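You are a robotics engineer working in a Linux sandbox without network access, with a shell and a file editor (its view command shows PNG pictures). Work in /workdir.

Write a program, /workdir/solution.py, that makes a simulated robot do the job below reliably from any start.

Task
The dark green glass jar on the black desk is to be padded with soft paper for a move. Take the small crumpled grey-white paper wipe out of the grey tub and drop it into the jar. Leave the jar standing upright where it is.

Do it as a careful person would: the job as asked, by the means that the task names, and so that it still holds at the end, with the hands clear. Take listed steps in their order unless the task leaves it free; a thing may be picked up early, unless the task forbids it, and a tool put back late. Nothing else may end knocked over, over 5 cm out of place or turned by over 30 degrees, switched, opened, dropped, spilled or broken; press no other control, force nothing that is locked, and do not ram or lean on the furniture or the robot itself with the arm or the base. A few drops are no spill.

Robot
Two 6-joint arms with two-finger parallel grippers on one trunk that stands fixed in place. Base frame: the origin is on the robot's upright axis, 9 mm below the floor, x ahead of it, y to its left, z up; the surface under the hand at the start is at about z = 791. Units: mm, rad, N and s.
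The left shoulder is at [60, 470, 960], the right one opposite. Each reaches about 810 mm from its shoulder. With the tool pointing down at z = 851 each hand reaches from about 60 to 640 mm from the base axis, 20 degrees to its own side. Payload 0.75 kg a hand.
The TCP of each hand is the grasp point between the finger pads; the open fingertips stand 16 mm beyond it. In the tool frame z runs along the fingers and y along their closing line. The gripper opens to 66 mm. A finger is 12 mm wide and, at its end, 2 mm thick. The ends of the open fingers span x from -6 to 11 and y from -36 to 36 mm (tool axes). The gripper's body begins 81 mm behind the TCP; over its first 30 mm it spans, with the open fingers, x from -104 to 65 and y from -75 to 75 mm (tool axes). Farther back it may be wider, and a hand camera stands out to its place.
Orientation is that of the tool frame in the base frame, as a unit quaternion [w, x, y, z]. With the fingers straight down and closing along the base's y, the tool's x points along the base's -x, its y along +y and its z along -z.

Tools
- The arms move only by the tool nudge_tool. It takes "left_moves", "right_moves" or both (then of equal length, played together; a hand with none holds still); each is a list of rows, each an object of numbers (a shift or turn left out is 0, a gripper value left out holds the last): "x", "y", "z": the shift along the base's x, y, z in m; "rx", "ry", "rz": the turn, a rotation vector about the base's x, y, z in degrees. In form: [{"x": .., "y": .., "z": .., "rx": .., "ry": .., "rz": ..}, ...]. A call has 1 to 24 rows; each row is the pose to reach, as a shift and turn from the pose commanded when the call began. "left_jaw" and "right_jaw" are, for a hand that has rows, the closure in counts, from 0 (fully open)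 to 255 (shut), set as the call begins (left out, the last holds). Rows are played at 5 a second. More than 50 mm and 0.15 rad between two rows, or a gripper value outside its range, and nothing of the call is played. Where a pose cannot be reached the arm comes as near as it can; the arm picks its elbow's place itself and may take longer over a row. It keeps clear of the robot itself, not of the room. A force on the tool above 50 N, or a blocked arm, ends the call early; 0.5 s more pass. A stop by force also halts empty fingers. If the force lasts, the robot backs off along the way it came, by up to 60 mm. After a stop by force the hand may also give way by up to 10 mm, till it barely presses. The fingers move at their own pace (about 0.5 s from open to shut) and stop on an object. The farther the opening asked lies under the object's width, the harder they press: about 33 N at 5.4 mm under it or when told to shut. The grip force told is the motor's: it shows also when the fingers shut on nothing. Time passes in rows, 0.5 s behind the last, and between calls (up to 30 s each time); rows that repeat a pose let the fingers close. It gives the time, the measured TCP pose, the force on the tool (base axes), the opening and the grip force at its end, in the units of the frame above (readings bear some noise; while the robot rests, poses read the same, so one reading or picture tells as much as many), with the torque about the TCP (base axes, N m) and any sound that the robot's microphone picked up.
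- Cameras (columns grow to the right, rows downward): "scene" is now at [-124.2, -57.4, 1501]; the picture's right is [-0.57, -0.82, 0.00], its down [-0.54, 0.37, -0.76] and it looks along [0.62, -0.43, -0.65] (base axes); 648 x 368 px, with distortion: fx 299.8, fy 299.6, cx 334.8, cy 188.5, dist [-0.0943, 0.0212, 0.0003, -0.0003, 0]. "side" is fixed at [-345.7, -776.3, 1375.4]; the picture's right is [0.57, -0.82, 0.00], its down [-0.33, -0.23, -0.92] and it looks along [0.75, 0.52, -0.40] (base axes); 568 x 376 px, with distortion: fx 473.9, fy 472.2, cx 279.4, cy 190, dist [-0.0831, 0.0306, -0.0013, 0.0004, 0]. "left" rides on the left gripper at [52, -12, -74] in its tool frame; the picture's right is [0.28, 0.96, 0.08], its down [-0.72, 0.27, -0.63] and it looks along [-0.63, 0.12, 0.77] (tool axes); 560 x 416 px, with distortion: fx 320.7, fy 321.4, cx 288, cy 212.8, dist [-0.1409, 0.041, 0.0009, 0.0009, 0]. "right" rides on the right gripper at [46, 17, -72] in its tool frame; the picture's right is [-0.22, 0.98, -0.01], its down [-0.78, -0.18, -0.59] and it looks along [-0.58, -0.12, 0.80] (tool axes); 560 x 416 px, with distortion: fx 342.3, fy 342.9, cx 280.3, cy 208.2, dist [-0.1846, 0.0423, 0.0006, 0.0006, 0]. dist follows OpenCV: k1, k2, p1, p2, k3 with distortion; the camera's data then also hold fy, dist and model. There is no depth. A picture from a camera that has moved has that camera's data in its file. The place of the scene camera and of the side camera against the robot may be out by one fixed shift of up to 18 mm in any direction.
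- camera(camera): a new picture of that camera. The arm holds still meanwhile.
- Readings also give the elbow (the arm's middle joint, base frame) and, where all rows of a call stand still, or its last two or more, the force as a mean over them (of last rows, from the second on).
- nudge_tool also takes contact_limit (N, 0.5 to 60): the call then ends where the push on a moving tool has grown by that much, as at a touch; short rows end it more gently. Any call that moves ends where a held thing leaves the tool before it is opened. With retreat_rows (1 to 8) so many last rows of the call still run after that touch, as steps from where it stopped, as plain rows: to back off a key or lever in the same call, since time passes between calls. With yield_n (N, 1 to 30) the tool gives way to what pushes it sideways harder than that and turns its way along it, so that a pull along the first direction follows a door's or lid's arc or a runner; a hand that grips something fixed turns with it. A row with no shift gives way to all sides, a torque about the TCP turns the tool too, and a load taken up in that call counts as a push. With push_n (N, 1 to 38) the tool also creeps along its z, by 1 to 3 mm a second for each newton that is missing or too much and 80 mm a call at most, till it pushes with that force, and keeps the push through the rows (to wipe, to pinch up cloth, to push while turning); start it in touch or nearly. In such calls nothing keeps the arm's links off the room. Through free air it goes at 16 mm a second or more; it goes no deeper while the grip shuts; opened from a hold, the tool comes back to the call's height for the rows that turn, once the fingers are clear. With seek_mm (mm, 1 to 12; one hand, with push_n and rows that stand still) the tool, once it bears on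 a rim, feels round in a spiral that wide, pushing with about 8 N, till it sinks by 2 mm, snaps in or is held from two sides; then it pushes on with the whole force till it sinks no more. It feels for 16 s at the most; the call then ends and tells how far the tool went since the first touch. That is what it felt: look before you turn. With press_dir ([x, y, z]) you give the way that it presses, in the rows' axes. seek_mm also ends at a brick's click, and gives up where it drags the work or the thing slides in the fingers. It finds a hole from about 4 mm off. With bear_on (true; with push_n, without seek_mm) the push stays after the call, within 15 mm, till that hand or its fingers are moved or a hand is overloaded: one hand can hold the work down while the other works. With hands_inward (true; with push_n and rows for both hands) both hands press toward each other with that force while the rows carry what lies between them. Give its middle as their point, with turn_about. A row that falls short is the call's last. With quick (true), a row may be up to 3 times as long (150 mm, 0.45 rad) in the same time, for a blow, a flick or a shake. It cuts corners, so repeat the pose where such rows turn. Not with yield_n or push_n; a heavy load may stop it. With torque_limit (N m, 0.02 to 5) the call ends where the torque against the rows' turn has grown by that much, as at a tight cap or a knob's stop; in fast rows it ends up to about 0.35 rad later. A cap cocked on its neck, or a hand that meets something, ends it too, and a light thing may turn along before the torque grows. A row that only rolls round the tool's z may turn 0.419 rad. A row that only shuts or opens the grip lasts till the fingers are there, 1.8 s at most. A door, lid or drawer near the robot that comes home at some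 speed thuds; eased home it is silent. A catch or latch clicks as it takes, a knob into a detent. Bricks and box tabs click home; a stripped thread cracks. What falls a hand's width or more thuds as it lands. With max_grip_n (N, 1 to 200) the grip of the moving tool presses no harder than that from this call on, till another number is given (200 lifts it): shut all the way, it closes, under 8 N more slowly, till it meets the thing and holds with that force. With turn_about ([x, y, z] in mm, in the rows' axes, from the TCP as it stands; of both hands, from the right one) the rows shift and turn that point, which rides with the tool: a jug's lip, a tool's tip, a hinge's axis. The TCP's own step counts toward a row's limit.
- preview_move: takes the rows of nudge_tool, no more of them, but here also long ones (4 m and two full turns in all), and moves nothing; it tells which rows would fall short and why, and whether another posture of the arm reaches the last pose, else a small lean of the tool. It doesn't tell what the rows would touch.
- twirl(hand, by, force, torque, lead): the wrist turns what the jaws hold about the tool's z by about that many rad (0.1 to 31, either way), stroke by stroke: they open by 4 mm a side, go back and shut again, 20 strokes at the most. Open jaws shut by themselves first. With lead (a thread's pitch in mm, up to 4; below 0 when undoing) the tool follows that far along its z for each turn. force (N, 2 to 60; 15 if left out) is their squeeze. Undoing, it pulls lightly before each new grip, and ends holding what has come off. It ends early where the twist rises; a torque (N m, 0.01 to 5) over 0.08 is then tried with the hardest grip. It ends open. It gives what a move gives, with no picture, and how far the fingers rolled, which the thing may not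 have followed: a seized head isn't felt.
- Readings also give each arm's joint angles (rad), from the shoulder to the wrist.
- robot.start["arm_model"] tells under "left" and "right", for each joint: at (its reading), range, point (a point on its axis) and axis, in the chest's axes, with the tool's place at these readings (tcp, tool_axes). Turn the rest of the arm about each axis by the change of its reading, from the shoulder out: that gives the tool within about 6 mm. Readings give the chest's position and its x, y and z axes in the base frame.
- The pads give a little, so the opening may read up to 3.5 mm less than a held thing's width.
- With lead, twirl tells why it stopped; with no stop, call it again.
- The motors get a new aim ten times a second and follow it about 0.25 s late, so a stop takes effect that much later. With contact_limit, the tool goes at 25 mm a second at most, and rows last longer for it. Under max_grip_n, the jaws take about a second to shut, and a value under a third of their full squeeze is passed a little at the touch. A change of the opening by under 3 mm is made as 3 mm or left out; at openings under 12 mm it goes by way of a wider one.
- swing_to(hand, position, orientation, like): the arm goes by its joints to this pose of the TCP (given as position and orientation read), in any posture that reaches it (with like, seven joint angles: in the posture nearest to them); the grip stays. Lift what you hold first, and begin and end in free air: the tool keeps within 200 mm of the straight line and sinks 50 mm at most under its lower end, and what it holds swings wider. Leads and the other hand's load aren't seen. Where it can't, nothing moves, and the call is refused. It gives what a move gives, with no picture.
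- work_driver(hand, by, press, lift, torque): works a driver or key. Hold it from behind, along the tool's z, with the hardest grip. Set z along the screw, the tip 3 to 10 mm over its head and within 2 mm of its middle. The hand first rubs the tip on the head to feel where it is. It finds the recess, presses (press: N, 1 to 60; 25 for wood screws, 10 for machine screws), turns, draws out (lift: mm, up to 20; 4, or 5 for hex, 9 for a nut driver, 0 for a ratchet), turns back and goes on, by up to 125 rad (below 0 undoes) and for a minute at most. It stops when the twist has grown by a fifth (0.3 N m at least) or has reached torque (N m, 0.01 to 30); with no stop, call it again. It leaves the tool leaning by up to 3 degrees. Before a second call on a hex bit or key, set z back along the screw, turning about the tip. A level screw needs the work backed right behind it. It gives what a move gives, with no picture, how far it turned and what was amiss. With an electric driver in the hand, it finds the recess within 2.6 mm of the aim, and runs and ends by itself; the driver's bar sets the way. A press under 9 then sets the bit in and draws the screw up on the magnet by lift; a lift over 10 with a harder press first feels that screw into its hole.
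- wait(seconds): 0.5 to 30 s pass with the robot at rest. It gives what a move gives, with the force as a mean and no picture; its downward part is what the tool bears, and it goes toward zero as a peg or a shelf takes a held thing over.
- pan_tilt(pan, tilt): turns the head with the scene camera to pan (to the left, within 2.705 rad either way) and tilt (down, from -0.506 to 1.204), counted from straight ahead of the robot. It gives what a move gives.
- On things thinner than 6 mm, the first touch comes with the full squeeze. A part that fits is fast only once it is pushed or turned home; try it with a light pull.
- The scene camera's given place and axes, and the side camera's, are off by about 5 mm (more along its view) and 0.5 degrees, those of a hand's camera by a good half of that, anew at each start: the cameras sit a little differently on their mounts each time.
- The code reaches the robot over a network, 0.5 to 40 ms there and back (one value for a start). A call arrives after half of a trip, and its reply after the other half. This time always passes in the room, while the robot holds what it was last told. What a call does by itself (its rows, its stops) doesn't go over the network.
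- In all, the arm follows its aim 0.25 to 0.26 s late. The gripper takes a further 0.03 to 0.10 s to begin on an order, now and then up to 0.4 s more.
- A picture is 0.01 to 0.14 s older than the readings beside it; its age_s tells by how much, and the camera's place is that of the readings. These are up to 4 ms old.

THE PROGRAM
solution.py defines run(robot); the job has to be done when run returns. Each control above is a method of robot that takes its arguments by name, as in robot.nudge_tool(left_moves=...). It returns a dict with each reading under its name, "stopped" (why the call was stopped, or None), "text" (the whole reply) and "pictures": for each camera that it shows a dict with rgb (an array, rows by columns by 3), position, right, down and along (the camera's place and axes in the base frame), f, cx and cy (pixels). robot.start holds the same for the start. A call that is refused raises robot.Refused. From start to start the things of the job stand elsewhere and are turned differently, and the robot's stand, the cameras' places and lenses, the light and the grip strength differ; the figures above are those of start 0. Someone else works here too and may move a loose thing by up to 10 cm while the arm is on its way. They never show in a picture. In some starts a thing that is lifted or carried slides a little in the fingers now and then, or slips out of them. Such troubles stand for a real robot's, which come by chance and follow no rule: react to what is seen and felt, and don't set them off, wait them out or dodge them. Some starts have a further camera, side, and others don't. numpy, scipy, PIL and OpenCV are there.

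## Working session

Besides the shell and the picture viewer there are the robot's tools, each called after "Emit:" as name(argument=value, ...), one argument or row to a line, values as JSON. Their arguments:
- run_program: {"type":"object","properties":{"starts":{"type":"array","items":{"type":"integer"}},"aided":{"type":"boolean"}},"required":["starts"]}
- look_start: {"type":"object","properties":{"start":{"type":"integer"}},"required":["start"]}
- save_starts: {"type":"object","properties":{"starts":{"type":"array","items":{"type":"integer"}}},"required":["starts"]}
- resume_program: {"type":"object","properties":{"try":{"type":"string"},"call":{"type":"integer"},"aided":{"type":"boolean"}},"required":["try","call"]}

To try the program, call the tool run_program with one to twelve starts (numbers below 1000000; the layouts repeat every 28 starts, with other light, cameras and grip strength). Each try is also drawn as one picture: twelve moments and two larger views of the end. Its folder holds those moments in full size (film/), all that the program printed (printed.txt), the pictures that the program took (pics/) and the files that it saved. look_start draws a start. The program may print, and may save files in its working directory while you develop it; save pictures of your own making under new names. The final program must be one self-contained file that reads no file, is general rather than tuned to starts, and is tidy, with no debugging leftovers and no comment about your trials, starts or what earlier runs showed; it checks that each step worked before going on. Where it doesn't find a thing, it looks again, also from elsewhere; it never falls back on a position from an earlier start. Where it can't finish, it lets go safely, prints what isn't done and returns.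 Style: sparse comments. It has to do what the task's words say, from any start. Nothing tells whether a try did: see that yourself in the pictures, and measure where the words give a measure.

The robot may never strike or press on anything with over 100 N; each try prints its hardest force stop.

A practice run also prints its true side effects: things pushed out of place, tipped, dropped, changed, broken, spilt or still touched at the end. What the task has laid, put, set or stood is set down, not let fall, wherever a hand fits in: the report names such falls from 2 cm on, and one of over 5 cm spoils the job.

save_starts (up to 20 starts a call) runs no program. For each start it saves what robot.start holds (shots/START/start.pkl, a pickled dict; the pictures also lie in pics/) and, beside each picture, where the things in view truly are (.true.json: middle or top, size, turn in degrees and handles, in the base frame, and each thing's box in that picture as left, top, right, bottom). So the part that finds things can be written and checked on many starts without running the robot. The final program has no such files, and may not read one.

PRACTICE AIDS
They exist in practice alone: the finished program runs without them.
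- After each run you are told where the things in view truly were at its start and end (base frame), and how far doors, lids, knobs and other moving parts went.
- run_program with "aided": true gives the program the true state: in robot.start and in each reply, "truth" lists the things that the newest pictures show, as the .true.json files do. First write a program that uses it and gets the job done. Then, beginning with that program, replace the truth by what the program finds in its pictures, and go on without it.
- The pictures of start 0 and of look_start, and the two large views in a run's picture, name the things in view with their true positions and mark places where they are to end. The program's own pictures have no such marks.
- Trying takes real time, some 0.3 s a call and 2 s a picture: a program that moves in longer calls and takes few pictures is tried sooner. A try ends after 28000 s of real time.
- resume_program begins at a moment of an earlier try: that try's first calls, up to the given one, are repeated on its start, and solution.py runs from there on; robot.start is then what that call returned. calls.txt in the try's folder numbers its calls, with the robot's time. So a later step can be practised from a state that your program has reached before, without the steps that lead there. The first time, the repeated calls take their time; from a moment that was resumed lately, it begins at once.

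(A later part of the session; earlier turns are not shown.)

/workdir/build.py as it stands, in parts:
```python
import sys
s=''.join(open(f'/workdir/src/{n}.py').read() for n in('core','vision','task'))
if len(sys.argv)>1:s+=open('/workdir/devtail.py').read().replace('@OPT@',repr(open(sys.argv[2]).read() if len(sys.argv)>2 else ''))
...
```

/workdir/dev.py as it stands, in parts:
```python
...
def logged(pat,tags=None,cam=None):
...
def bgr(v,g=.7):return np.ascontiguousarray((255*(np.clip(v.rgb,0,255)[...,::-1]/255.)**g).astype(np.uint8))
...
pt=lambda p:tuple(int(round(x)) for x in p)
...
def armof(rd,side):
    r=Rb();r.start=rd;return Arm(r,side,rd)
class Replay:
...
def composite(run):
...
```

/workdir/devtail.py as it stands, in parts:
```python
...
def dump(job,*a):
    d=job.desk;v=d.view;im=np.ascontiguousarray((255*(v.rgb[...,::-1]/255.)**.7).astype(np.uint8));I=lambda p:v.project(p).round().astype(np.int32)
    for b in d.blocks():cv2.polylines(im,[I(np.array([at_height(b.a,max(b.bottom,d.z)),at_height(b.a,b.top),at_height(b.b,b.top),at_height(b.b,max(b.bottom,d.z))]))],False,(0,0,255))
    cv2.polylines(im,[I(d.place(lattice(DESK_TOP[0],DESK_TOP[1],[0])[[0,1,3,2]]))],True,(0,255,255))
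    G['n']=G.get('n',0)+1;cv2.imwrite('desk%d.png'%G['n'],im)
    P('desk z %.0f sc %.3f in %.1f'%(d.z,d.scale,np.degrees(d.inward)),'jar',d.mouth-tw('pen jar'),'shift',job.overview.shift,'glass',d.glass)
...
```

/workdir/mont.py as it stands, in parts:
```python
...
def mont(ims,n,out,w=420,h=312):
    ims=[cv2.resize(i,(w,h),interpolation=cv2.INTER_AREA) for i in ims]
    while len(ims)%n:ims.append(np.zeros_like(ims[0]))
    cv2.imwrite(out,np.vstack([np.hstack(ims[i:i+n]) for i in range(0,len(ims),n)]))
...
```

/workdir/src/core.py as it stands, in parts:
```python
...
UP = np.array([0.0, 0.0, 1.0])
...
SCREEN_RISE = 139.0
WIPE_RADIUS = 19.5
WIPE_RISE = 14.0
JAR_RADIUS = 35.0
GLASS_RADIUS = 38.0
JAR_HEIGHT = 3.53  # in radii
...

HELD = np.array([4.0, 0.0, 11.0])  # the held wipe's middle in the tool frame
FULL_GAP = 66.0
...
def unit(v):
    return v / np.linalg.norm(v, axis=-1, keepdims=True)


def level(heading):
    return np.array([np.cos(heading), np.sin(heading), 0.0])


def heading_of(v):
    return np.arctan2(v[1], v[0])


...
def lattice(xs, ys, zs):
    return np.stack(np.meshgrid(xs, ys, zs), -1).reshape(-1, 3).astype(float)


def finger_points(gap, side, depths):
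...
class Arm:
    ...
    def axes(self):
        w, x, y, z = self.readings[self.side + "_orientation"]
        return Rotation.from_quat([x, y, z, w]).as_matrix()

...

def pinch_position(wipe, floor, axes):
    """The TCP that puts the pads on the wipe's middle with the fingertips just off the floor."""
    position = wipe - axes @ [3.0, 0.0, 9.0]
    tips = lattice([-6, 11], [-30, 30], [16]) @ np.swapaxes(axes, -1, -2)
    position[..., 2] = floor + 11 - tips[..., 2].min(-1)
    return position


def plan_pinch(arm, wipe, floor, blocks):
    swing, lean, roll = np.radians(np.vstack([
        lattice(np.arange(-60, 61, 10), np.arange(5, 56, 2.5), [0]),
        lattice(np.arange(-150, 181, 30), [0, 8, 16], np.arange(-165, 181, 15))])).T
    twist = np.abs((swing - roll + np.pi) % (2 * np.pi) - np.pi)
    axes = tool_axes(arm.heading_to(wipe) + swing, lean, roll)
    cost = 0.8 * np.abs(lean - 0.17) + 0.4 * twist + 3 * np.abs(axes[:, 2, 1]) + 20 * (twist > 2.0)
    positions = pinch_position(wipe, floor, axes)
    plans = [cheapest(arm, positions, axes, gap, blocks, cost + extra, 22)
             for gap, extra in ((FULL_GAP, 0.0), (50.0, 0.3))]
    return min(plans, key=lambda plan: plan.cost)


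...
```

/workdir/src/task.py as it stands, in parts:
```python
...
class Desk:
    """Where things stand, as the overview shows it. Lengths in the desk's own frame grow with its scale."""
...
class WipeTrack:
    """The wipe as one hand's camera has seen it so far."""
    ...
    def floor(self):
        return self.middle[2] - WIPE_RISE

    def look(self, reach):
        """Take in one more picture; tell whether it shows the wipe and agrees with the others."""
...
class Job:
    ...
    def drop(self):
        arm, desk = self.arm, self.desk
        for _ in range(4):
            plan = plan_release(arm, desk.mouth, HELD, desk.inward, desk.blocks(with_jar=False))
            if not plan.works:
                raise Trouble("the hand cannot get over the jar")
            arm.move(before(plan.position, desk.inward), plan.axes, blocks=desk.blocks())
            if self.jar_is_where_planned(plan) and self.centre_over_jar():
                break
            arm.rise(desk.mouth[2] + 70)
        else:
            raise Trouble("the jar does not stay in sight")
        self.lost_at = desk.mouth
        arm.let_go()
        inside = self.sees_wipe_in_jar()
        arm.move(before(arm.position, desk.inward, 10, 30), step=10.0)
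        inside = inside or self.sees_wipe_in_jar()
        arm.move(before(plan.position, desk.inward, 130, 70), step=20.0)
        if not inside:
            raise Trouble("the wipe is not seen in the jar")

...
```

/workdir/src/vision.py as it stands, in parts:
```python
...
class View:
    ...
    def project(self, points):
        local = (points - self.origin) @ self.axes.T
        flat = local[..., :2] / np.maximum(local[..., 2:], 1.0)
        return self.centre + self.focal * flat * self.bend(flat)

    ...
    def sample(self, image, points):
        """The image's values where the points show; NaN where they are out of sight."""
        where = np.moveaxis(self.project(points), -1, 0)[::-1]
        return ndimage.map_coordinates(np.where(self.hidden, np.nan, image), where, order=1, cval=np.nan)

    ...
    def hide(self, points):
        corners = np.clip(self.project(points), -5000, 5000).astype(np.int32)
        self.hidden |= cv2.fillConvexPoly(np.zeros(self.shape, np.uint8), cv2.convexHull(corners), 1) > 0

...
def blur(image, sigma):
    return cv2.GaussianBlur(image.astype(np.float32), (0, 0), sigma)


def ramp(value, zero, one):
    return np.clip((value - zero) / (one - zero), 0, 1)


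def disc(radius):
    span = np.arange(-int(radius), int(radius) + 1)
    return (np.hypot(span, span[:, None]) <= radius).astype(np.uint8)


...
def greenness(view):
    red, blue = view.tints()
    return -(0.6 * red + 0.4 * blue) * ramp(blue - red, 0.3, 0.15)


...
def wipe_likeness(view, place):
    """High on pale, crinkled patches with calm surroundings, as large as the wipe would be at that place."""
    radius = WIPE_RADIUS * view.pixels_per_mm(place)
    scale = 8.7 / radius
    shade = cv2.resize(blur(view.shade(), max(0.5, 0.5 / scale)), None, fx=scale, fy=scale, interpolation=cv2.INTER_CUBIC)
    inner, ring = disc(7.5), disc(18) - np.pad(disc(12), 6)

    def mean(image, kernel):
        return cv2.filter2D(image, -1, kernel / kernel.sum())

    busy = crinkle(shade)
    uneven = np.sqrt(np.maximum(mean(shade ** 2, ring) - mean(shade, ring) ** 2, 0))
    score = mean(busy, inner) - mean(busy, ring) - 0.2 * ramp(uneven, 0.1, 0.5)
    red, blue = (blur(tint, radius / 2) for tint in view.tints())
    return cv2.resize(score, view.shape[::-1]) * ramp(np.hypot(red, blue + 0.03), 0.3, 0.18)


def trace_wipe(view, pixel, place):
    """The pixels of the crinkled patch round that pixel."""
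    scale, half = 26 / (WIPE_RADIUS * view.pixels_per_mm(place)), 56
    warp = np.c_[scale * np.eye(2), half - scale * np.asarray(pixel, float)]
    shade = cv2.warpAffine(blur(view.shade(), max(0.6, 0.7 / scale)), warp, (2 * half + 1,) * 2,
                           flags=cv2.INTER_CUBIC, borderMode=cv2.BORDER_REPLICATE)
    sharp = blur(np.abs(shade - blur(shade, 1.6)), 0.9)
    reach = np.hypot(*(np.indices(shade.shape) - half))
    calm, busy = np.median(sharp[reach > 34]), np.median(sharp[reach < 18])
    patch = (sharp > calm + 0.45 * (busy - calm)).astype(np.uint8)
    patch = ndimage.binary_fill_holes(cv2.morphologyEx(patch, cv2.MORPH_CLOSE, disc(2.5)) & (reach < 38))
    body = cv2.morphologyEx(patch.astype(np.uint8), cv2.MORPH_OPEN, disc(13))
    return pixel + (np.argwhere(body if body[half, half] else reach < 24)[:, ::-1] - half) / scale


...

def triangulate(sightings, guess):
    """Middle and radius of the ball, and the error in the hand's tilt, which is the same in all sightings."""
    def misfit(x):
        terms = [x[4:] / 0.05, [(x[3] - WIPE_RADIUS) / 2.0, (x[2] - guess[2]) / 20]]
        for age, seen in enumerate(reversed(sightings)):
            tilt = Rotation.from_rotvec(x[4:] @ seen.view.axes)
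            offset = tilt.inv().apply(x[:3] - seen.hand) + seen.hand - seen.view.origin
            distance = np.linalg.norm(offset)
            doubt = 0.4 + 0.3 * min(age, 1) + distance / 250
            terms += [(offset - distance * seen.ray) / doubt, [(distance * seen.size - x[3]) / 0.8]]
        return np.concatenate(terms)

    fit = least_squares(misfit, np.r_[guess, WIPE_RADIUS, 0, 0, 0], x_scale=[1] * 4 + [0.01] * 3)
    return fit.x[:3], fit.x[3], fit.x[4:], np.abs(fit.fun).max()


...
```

View /workdir/pics/m.png

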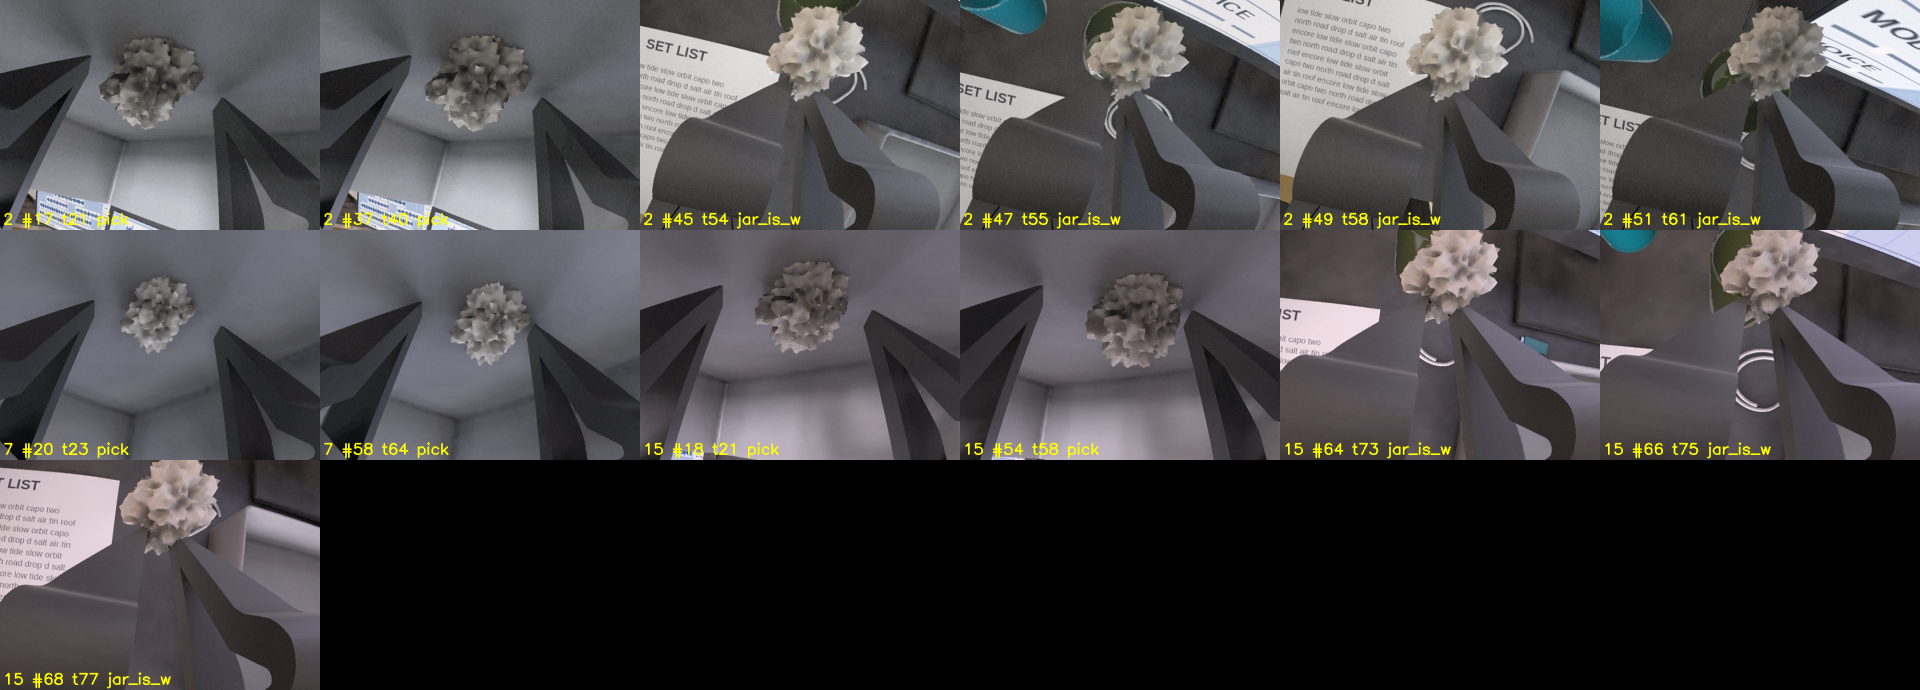

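```bash
cd /workdir && cat > an2.py <<'EOF'
exec(open('dev.py').read())
D=[]
for run in sorted(glob.glob('runs/01[23]_start*')):
    run=run[5:];s=int(run.split('start')[1]);R=Replay(run);L=R.L;side='right' if s in(0,20,23) else 'left'
    rd=dict(L[0][2]);a=Arm(R,side,rd);t=None;con=None;pre=None
    o,T=composite(run);d=Desk(o.view);dz=T['pen jar']['foot_top_z'][0];W=[];AX=[]
    for i,(n,k,o) in enumerate(L):
        if n.startswith('contact'):con=(a.position+lattice([-6,11],[-30,30],[16])@a.axes.T)[:,2].min()-dz;continue
        if n.startswith('nudge'):
            b=(o['T']['crumpled wipe']['centre']-a.position)@a.axes if pre is None else pre;rd.update(o);pre=(o['T']['crumpled wipe']['centre']-a.position)@a.axes
            if a.gap<20:print(s,'before',b,'after',pre);break
        if n in('camera:inspect','camera:pick') and k['camera']==side and con is None and (t is None or len(W)<(3 if s==19 else 5)):
            w=np.array(o['T']['crumpled wipe']['centre']);t=t or WipeTrack(a,w);R.i=i-1;m=len(t.sightings);t.look(100)
            if len(t.sightings)>m:W.append(w);AX.append(a.axes);x=t.sightings[-1];x.view.rgb=None;x.view.hidden=None
    if t:D.append(dict(s=s,S=[(x.hand,x.view.origin,x.view.axes,x.ray,x.size) for x in t.sightings],W=W,AX=AX,con=con,dz=dz,sc=d.scale))
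pickle.dump(D,open('sight.pkl','wb'))
np.set_printoptions(precision=1)
for d in D:
    sc=(d['dz']-9)/750;print(d['s'],'sc %.3f/%.3f'%(d['sc'],sc),'r/sc',np.array([np.linalg.norm(w-S[1])*S[4]/sc for S,w in zip(d['S'],d['W'])]),'ang',' '.join('%.1f,%.1f'%tuple(np.degrees(S[2]@(S[3]-unit(w-S[1])))[:2]) for S,w in zip(d['S'],d['W'])),'h/sc %.1f'%((d['W'][0][2]-d['dz'])/sc))
EOF
python an2.py
```

```text
17 before [-1.   0.2 11.9] after [-2.2 -0.2 11.4]
19 before [14.   2.1  5. ] after [17.  -0.9  3.5]
26 before [0.9 5.4 4. ] after [1.6 2.5 0.8]
0 before [17.   3.8 13.3] after [18.6  0.7 13. ]
13 before [ 8.8 11.1 16. ] after [ 7.7  8.8 15.5]
15 before [15.7  8.5 20.6] after [16.7  1.8 19.9]
2 before [18.6 -0.7 12. ] after [21.8  3.4 11.9]
20 before [13.4  4.4 13.8] after [12.1 -0.4 12. ]
23 before [ 7.1 -2.5 13.3] after [ 9.8 -0.1 12.9]
26 before [17.1  5.  13. ] after [18.6  1.7 12.7]
27 before [ 4.6 -5.9 11. ] after [ 5.4 -1.4 11.7]
4 before [26.7 -2.9  5.5] after [27.8 -0.5  4.7]
7 before [18.5 -2.  20.4] after [19.  -1.8 20. ]
17 sc 0.902/0.905 r/sc [21.3 21.7 20.4 21.4 21. ] ang -0.2,-0.6 0.0,-0.6 -0.1,-0.5 0.3,-1.1 0.1,-1.4 h/sc 14.4
19 sc 0.944/0.932 r/sc [21.5 21.8 19.6] ang -1.7,0.8 -1.7,0.7 -1.9,0.4 h/sc 18.2
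26 sc 1.010/1.013 r/sc [20.4 20.7 20.3 18.7 19.7] ang 2.6,-0.4 3.5,-1.7 2.2,-0.8 0.1,-5.9 -0.7,-5.9 h/sc 14.8
0 sc 1.042/1.043 r/sc [20.  19.6 20.1 19.2 19.4] ang 1.3,-0.5 0.7,0.2 1.0,-1.2 0.1,-0.3 0.2,-0.2 h/sc 14.4
13 sc 1.044/1.048 r/sc [20.8 20.9 20.6 19.6 19.3] ang 2.5,1.5 2.9,1.1 1.3,1.2 -4.1,-1.4 -4.9,-1.5 h/sc 14.3
15 sc 1.022/1.021 r/sc [21.1 20.9 20.5 20.8 21. ] ang -1.2,-0.1 -1.1,-0.4 -1.2,0.0 -1.4,-1.0 -1.8,-1.1 h/sc 14.7
2 sc 1.002/1.001 r/sc [21.4 21.5 20.7 19.5 19.2] ang -1.0,0.2 -0.6,0.1 -1.0,0.2 0.2,-0.5 0.5,-1.0 h/sc 15.0
20 sc 1.026/1.027 r/sc [20.6 20.2 20.6 19.5 19.4] ang 0.2,-1.5 -0.1,-0.8 -0.1,-1.9 -0.4,-1.2 -0.1,-1.8 h/sc 14.6
23 sc 1.026/1.023 r/sc [21.9 21.5 22.4 22.2 22.3] ang 2.0,-2.5 1.6,-2.7 1.3,-2.7 0.5,-4.9 0.3,-5.3 h/sc 14.7
26 sc 1.010/1.013 r/sc [19.7 20.7 20.3 18.7 19.1] ang 2.8,-0.4 3.4,-1.6 1.6,-1.2 -0.9,-5.9 -1.4,-5.9 h/sc 14.8
27 sc 0.912/0.912 r/sc [21.2 21.3 20.7 21.  20.4] ang -0.0,-0.3 0.4,-0.2 0.1,-1.2 1.4,-2.1 1.7,-2.1 h/sc 14.3
4 sc 1.044/1.044 r/sc [20.4 20.8 20.  17.7 18. ] ang 1.4,-0.7 2.5,-1.4 0.9,-1.4 0.4,-4.2 0.2,-4.5 h/sc 14.4
7 sc 0.906/0.901 r/sc [21.9 22.1 21.4 21.6 21.1] ang 0.7,-0.7 0.5,-0.3 0.8,-0.7 1.8,-0.0 2.2,0.1 h/sc 17.8
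```

```bash
cd /workdir && cat > an3.py <<'EOF'
exec(open('dev.py').read())
D=pickle.load(open('sight.pkl','rb'))
sq=lambda ray,k:(ray[2]**2+k*k*(1-ray[2]**2))**.25
for k in(.6,.65,.7,.75,.8,1):
    A=[np.array([np.linalg.norm(w-S[1])*S[4]/d['sc']/sq(S[3],k) for S,w in zip(d['S'],d['W'])]) for d in D if len(d['S'])==5]
    A=np.array(A);print(k,A.mean(0),'within %.2f between %.2f'%((A-A.mean(1,keepdims=True)).std(),A.mean(1).std()))
def tri(d,n,k,a,sa,sz,dd,ss):
    S=d['S'][:n];W=d['W'][:n];z0=9+750*d['sc']+14.7*d['sc']
    def f(x):
        t=[x[4:]/.05,[(x[3]-a*d['sc'])/sa,(x[2]-z0)/sz]]
        for age,((h,o,ax,ray,size),w) in enumerate(reversed(list(zip(S,W)))):
            off=Rotation.from_rotvec(x[4:]@ax).inv().apply(x[:3]+w-W[-1]-h)+h-o;dist=np.linalg.norm(off)
            t+=[(off-dist*ray)/(.5+dd*np.linalg.norm(h-S[-1][0])/100),[(dist*size/sq(ray,k)-x[3])/ss]]
        return np.concatenate(t)
    r=least_squares(f,np.r_[W[-1],20,0,0,0],x_scale=[1]*4+[.01]*3);return r.x,np.abs(r.fun).max()
C=[d for d in D if d['con'] is not None]
print('screen only',np.array([9+750*d['sc']-d['dz']-d['con'] for d in C]))
for P in [(.7,22.5,2,20,.7,.8),(.7,22.5,2,20,2,.6),(.7,22.5,1,20,2,.6),(.7,22.5,1,7,2,.6),(.7,22.5,1,5,2,.6),(.7,22.5,.7,5,3,.6)]:
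  for n in(3,4,5):
    X=[tri(d,n,*P) for d in C];e=np.array([x[2]-d['dz']-d['con'] for (x,m),d in zip(X,C)]);print(P,n,e,'mean %.1f sd %.1f m %.1f'%(e.mean(),e.std(),max(m for x,m in X)))
EOF
python an3.py
```

```text
0.6 [21.9 22.2 22.1 22.3 22.7] within 0.49 between 0.75
0.65 [21.8 22.  21.9 22.  22.3] within 0.45 between 0.73
0.7 [21.7 21.9 21.8 21.7 21.9] within 0.44 between 0.72
0.75 [21.6 21.8 21.6 21.4 21.6] within 0.44 between 0.72
0.8 [21.4 21.6 21.4 21.1 21.3] within 0.47 between 0.72
1 [20.9 21.  20.7 20.  20. ] within 0.65 between 0.77
screen only [-4.6 -9.1 -3.3 -4.5 -4.6  2.  -1.7 -3.3  0.7 -2.4]
(0.7, 22.5, 2, 20, 0.7, 0.8) 3 [ 3.  -8.1 10.3  5.9  6.4 12.1 -4.5  3.2 -9.6 13.2] mean 3.2 sd 7.7 m 1.9
(0.7, 22.5, 2, 20, 0.7, 0.8) 4 [ 5.   3.4 11.6  6.1  6.1 12.1  3.2  5.4  4.1 11.8] mean 6.9 sd 3.4 m 2.1
(0.7, 22.5, 2, 20, 0.7, 0.8) 5 [ 6.8  5.  13.2  6.3  5.3 12.8  6.3  8.1  6.6 10.7] mean 8.1 sd 2.9 m 2.0
(0.7, 22.5, 2, 20, 2, 0.6) 3 [ 3.9 -7.8 11.3  7.   6.4 16.2 -2.7  3.  -5.6 11.2] mean 4.3 sd 7.4 m 1.6
(0.7, 22.5, 2, 20, 2, 0.6) 4 [ 7.1  5.9 12.8  6.3  4.9 12.6  4.7  8.2  4.2 11.5] mean 7.8 sd 3.1 m 1.9
(0.7, 22.5, 2, 20, 2, 0.6) 5 [ 8.8  5.5 14.1  6.4  4.9 12.8  6.9  9.   6.3  9.8] mean 8.5 sd 2.9 m 1.9
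(0.7, 22.5, 1, 20, 2, 0.6) 3 [ 1.1 -5.3 10.3  7.6  4.4 15.2 -2.   2.7 -3.7 11.1] mean 4.1 sd 6.5 m 1.5
(0.7, 22.5, 1, 20, 2, 0.6) 4 [ 4.7  5.6 11.7  6.6  3.4 12.2  4.4  7.4  4.2 11.4] mean 7.2 sd 3.2 m 1.9
(0.7, 22.5, 1, 20, 2, 0.6) 5 [ 7.2  5.3 13.4  6.6  4.  12.6  6.6  8.6  6.2  9.9] mean 8.0 sd 2.9 m 1.9
(0.7, 22.5, 1, 7, 2, 0.6) 3 [ 4.4 -0.4 10.8  8.5  6.3 15.8  3.2  5.4  3.9 11. ] mean 6.9 sd 4.5 m 1.7
(0.7, 22.5, 1, 7, 2, 0.6) 4 [ 6.   5.6 11.7  6.9  5.1 13.3  5.   7.9  4.9 11.3] mean 7.8 sd 3.0 m 1.9
(0.7, 22.5, 1, 7, 2, 0.6) 5 [ 7.6  5.4 13.3  6.7  4.8 13.1  6.8  8.7  6.5 10. ] mean 8.3 sd 2.8 m 1.9
(0.7, 22.5, 1, 5, 2, 0.6) 3 [ 6.1  1.7 11.1  9.   7.4 16.2  5.9  6.7  7.5 11. ] mean 8.3 sd 3.7 m 1.9
(0.7, 22.5, 1, 5, 2, 0.6) 4 [ 6.9  5.7 11.7  7.2  6.2 14.1  5.6  8.3  5.5 11.2] mean 8.2 sd 2.9 m 2.1
(0.7, 22.5, 1, 5, 2, 0.6) 5 [ 8.   5.4 13.1  6.9  5.5 13.6  7.1  8.8  6.8 10.2] mean 8.5 sd 2.8 m 1.9
(0.7, 22.5, 0.7, 5, 3, 0.6) 3 [ 4.7  3.  10.6  9.6  6.3 16.   7.3  6.7  9.  10.6] mean 8.4 sd 3.5 m 1.9
(0.7, 22.5, 0.7, 5, 3, 0.6) 4 [ 5.3  5.6 11.1  7.4  5.  13.7  5.3  8.   5.4 11.1] mean 7.8 sd 3.0 m 2.1
(0.7, 22.5, 0.7, 5, 3, 0.6) 5 [ 6.7  5.3 12.7  7.   4.6 13.3  6.8  8.4  6.6 10.2] mean 8.2 sd 2.8 m 2.0
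```

```bash
cd /workdir && cat > ed.py <<'EOF'
class F:
    def __init__(s,n):s.p=f'/workdir/src/{n}.py';s.t=open(s.p).read()
    def rep(s,a,b,n=1):
        assert s.t.count(a)==n,(s.t.count(a),a);s.t=s.t.replace(a,b);s.save();return s
    def cut(s,a,b,new):
        i=s.t.index(a);j=s.t.index(b,i+1) if b else len(s.t);s.t=s.t[:i]+new+s.t[j:];s.save();return s
    def save(s):open(s.p,'w').write(s.t)
C,V,K=F('core'),F('vision'),F('task')
EOF
python - <<'EOF'
from ed import *
C.rep("WIPE_RADIUS = 19.5\nWIPE_RISE = 14.0\n","WIPE_RADIUS = 21.8\nWIPE_RISE = 14.7\nWIPE_FLATNESS = 0.72\n")
C.cut('def pinch_position','def plan_pinch','''def pinch_position(wipe, axes, dip=4.0):
    """The TCP that has the wipe between the pads and the fingertips `dip` under its middle, clear of the floor."""
    position = wipe - axes @ [1.5, 0.0, 13.0]
    tips = lattice([-6, 11], [-30, 30], [16]) @ np.swapaxes(axes, -1, -2)
    position[..., 2] = wipe[2] - dip - tips[..., 2].min(-1)
    return position


''').rep("def plan_pinch(arm, wipe, floor, blocks)","def plan_pinch(arm, wipe, blocks)").rep("pinch_position(wipe, floor, axes)","pinch_position(wipe, axes)")
C.rep("HELD = np.array([4.0, 0.0, 11.0])","HELD = np.array([3.0, 0.0, 14.0])")
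V.rep("scale = 8.7 / radius","scale = 9.6 / radius").rep("scale, half = 26 /","scale, half = 28.5 /")
V.cut('def triangulate',None,'''def triangulate(sightings, guess, radius):
    """The wipe's middle and the worst misfit. The hand's tilt is taken to be misread alike in all sightings."""
    def misfit(x):
        terms = [x[4:] / 0.05, [(x[3] - radius) / 1.0, (x[2] - guess[2]) / 7]]
        for seen in sightings:
            tilt = Rotation.from_rotvec(x[4:] @ seen.view.axes)
            offset = tilt.apply(x[:3] - seen.hand) + seen.hand - seen.view.origin
            distance = np.linalg.norm(offset)
            doubt = 0.5 + np.linalg.norm(seen.hand - sightings[-1].hand) / 50
            foreshortening = np.sqrt(np.linalg.norm(seen.ray * [WIPE_FLATNESS, WIPE_FLATNESS, 1]))
            terms += [(offset - distance * seen.ray) / doubt, [(distance * seen.size / foreshortening - x[3]) / 0.7]]
        return np.concatenate(terms)

    fit = least_squares(misfit, np.r_[guess, radius, 0, 0, 0], x_scale=[1] * 4 + [0.01] * 3)
    return fit.x[:3], np.abs(fit.fun).max()


def find_held_edge(view, middle, outward, across):
    """How far outward from `middle` a crinkled thing sticks out of the shut fingers, and how clearly."""
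    lengths = np.arange(-10, 56, 0.5)
    points = middle + lengths[:, None, None] * outward + np.arange(-9, 9.1, 0.5)[:, None] * across
    shade = blur(view.shade(), 1.2)
    sharp = np.abs(shade - blur(shade, 3.0))
    grain = np.percentile(sharp, 50)
    busy = view.sample(ramp(cv2.dilate(sharp, disc(2)), 3 * grain, 3 * grain + 0.03), points)
    shown = np.isfinite(busy).sum(1)
    profile = np.nansum(busy, 1) / np.maximum(shown, 8)
    drop = np.convolve(profile, np.r_[np.full(10, -0.06), np.full(24, 1 / 24)], "valid")
    return lengths[np.argmax(drop) + 24], drop.max()


def fit_jar(view, mouth, radius, reach, rise):
    """The jar's mouth within `reach` aside and `rise` in height of the guess, or None."""
    green = blur(ramp(greenness(view), 0.04, 0.13), 0.7)

    def contrast(mouths, band):
        edge, outward = jar_outline(view, mouths, radius)
        return view.sample(green, edge - band * outward) - 1.5 * view.sample(green, edge + band * outward)

    guess = mouth
    for step in (5.0, 2.0, 0.7):
        span = np.arange(-reach, reach + 0.1, step)
        mouths = mouth + lattice(span, span, np.linspace(-rise, rise, 7))
        score = np.nan_to_num(contrast(mouths, max(step, 1.0))).mean(1)
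        mouth = mouths[np.argmax(score - 0.0002 * np.linalg.norm((mouths - guess) * [1, 1, 10], axis=1))]
        reach, rise = 2 * step, rise / 2
    edges = contrast(mouth[None], 2.0)
    return mouth, np.nansum(edges) / max(np.isfinite(edges).sum(), 20), np.isfinite(edges).mean()


def jar_outline(view, mouths, radius):
    around = ring(72)
    wall_shows = ((view.origin - mouths) @ around.T > radius)[..., None]
    return mouths[:, None] + radius * (around - JAR_HEIGHT * wall_shows * UP), around * (1 + wall_shows)


def lies_in_jar(view, mouth, radius):
    """From 0 to 1: how surely a colourless patch of the wipe's size lies on the jar's green bottom."""
    green = blur(greenness(view), 1.0)
    spots = lattice(np.linspace(-1, 1, 21), np.linspace(-1, 1, 21), [0])
    spots = 0.85 * radius * spots[np.linalg.norm(spots, axis=1) <= 1]
    spots = mouth + (0.6 - JAR_HEIGHT) * radius * UP + spots[:, None]
    inside = view.sample(green, spots + radius * np.vstack([0.12 * ring(24), 0.3 * ring(24)]))
    outside = view.sample(green, spots + 0.8 * radius * ring(24))
    middle = np.median(inside, axis=1, keepdims=True)
    return np.max((inside < 0.045).mean(1) * (outside > middle + 0.045).mean(1))
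''')
V.rep("inner, ring = disc","inner, outer = disc").rep("mean(shade ** 2, ring) - mean(shade, ring)","mean(shade ** 2, outer) - mean(shade, outer)").rep("mean(busy, ring)","mean(busy, outer)")
C.rep('def heading_of(v):','''def ring(count):
    return np.array([level(angle) for angle in np.linspace(0, 2 * np.pi, count, endpoint=False)])


def heading_of(v):''')
EOF
cat > v9.py <<'EOF'
exec(open('dev.py').read())
import itertools
ims=[];cnt={}
for s,tag,c,p,T,rd in itertools.chain(logged('006*',['h0','j2'],'hand'),logged('01[23]*',['jar_is_where_planned','centre_over_jar'],'hand')):
    cnt[s,tag]=cnt.get((s,tag),0)+1
    if cnt[s,tag]!=(1 if tag[0]!='c' else 2):continue
    v=View(p);a=armof(rd,c);a.camera=(v.origin-a.position)@a.axes
    for side in(-1,1):v.hide(a.position+finger_points(a.gap,side,[16,-10,-35,-50])@a.axes.T)
    out=a.axes@unit(np.cross([0,1,0],HELD-a.camera));m=a.position+a.axes@HELD
    e,q=find_held_edge(v,m,out,a.axes[:,1]);im=bgr(v);cv2.circle(im,pt(v.project(m)),4,(255,0,0),-1);cv2.circle(im,pt(v.project(m+e*out)),5,(0,0,255),-1)
    im=np.ascontiguousarray(im[:260,110:400]);cv2.putText(im,'%d e%.0f q%.2f t%.0f'%(s,e,q,(T['crumpled wipe']['centre']-m)@out),(5,250),0,.8,(0,255,255),2);ims.append(im)
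mont(ims,10,'pics/m.png',190,170)
EOF
python v9.py
```

```text
(no output)
```

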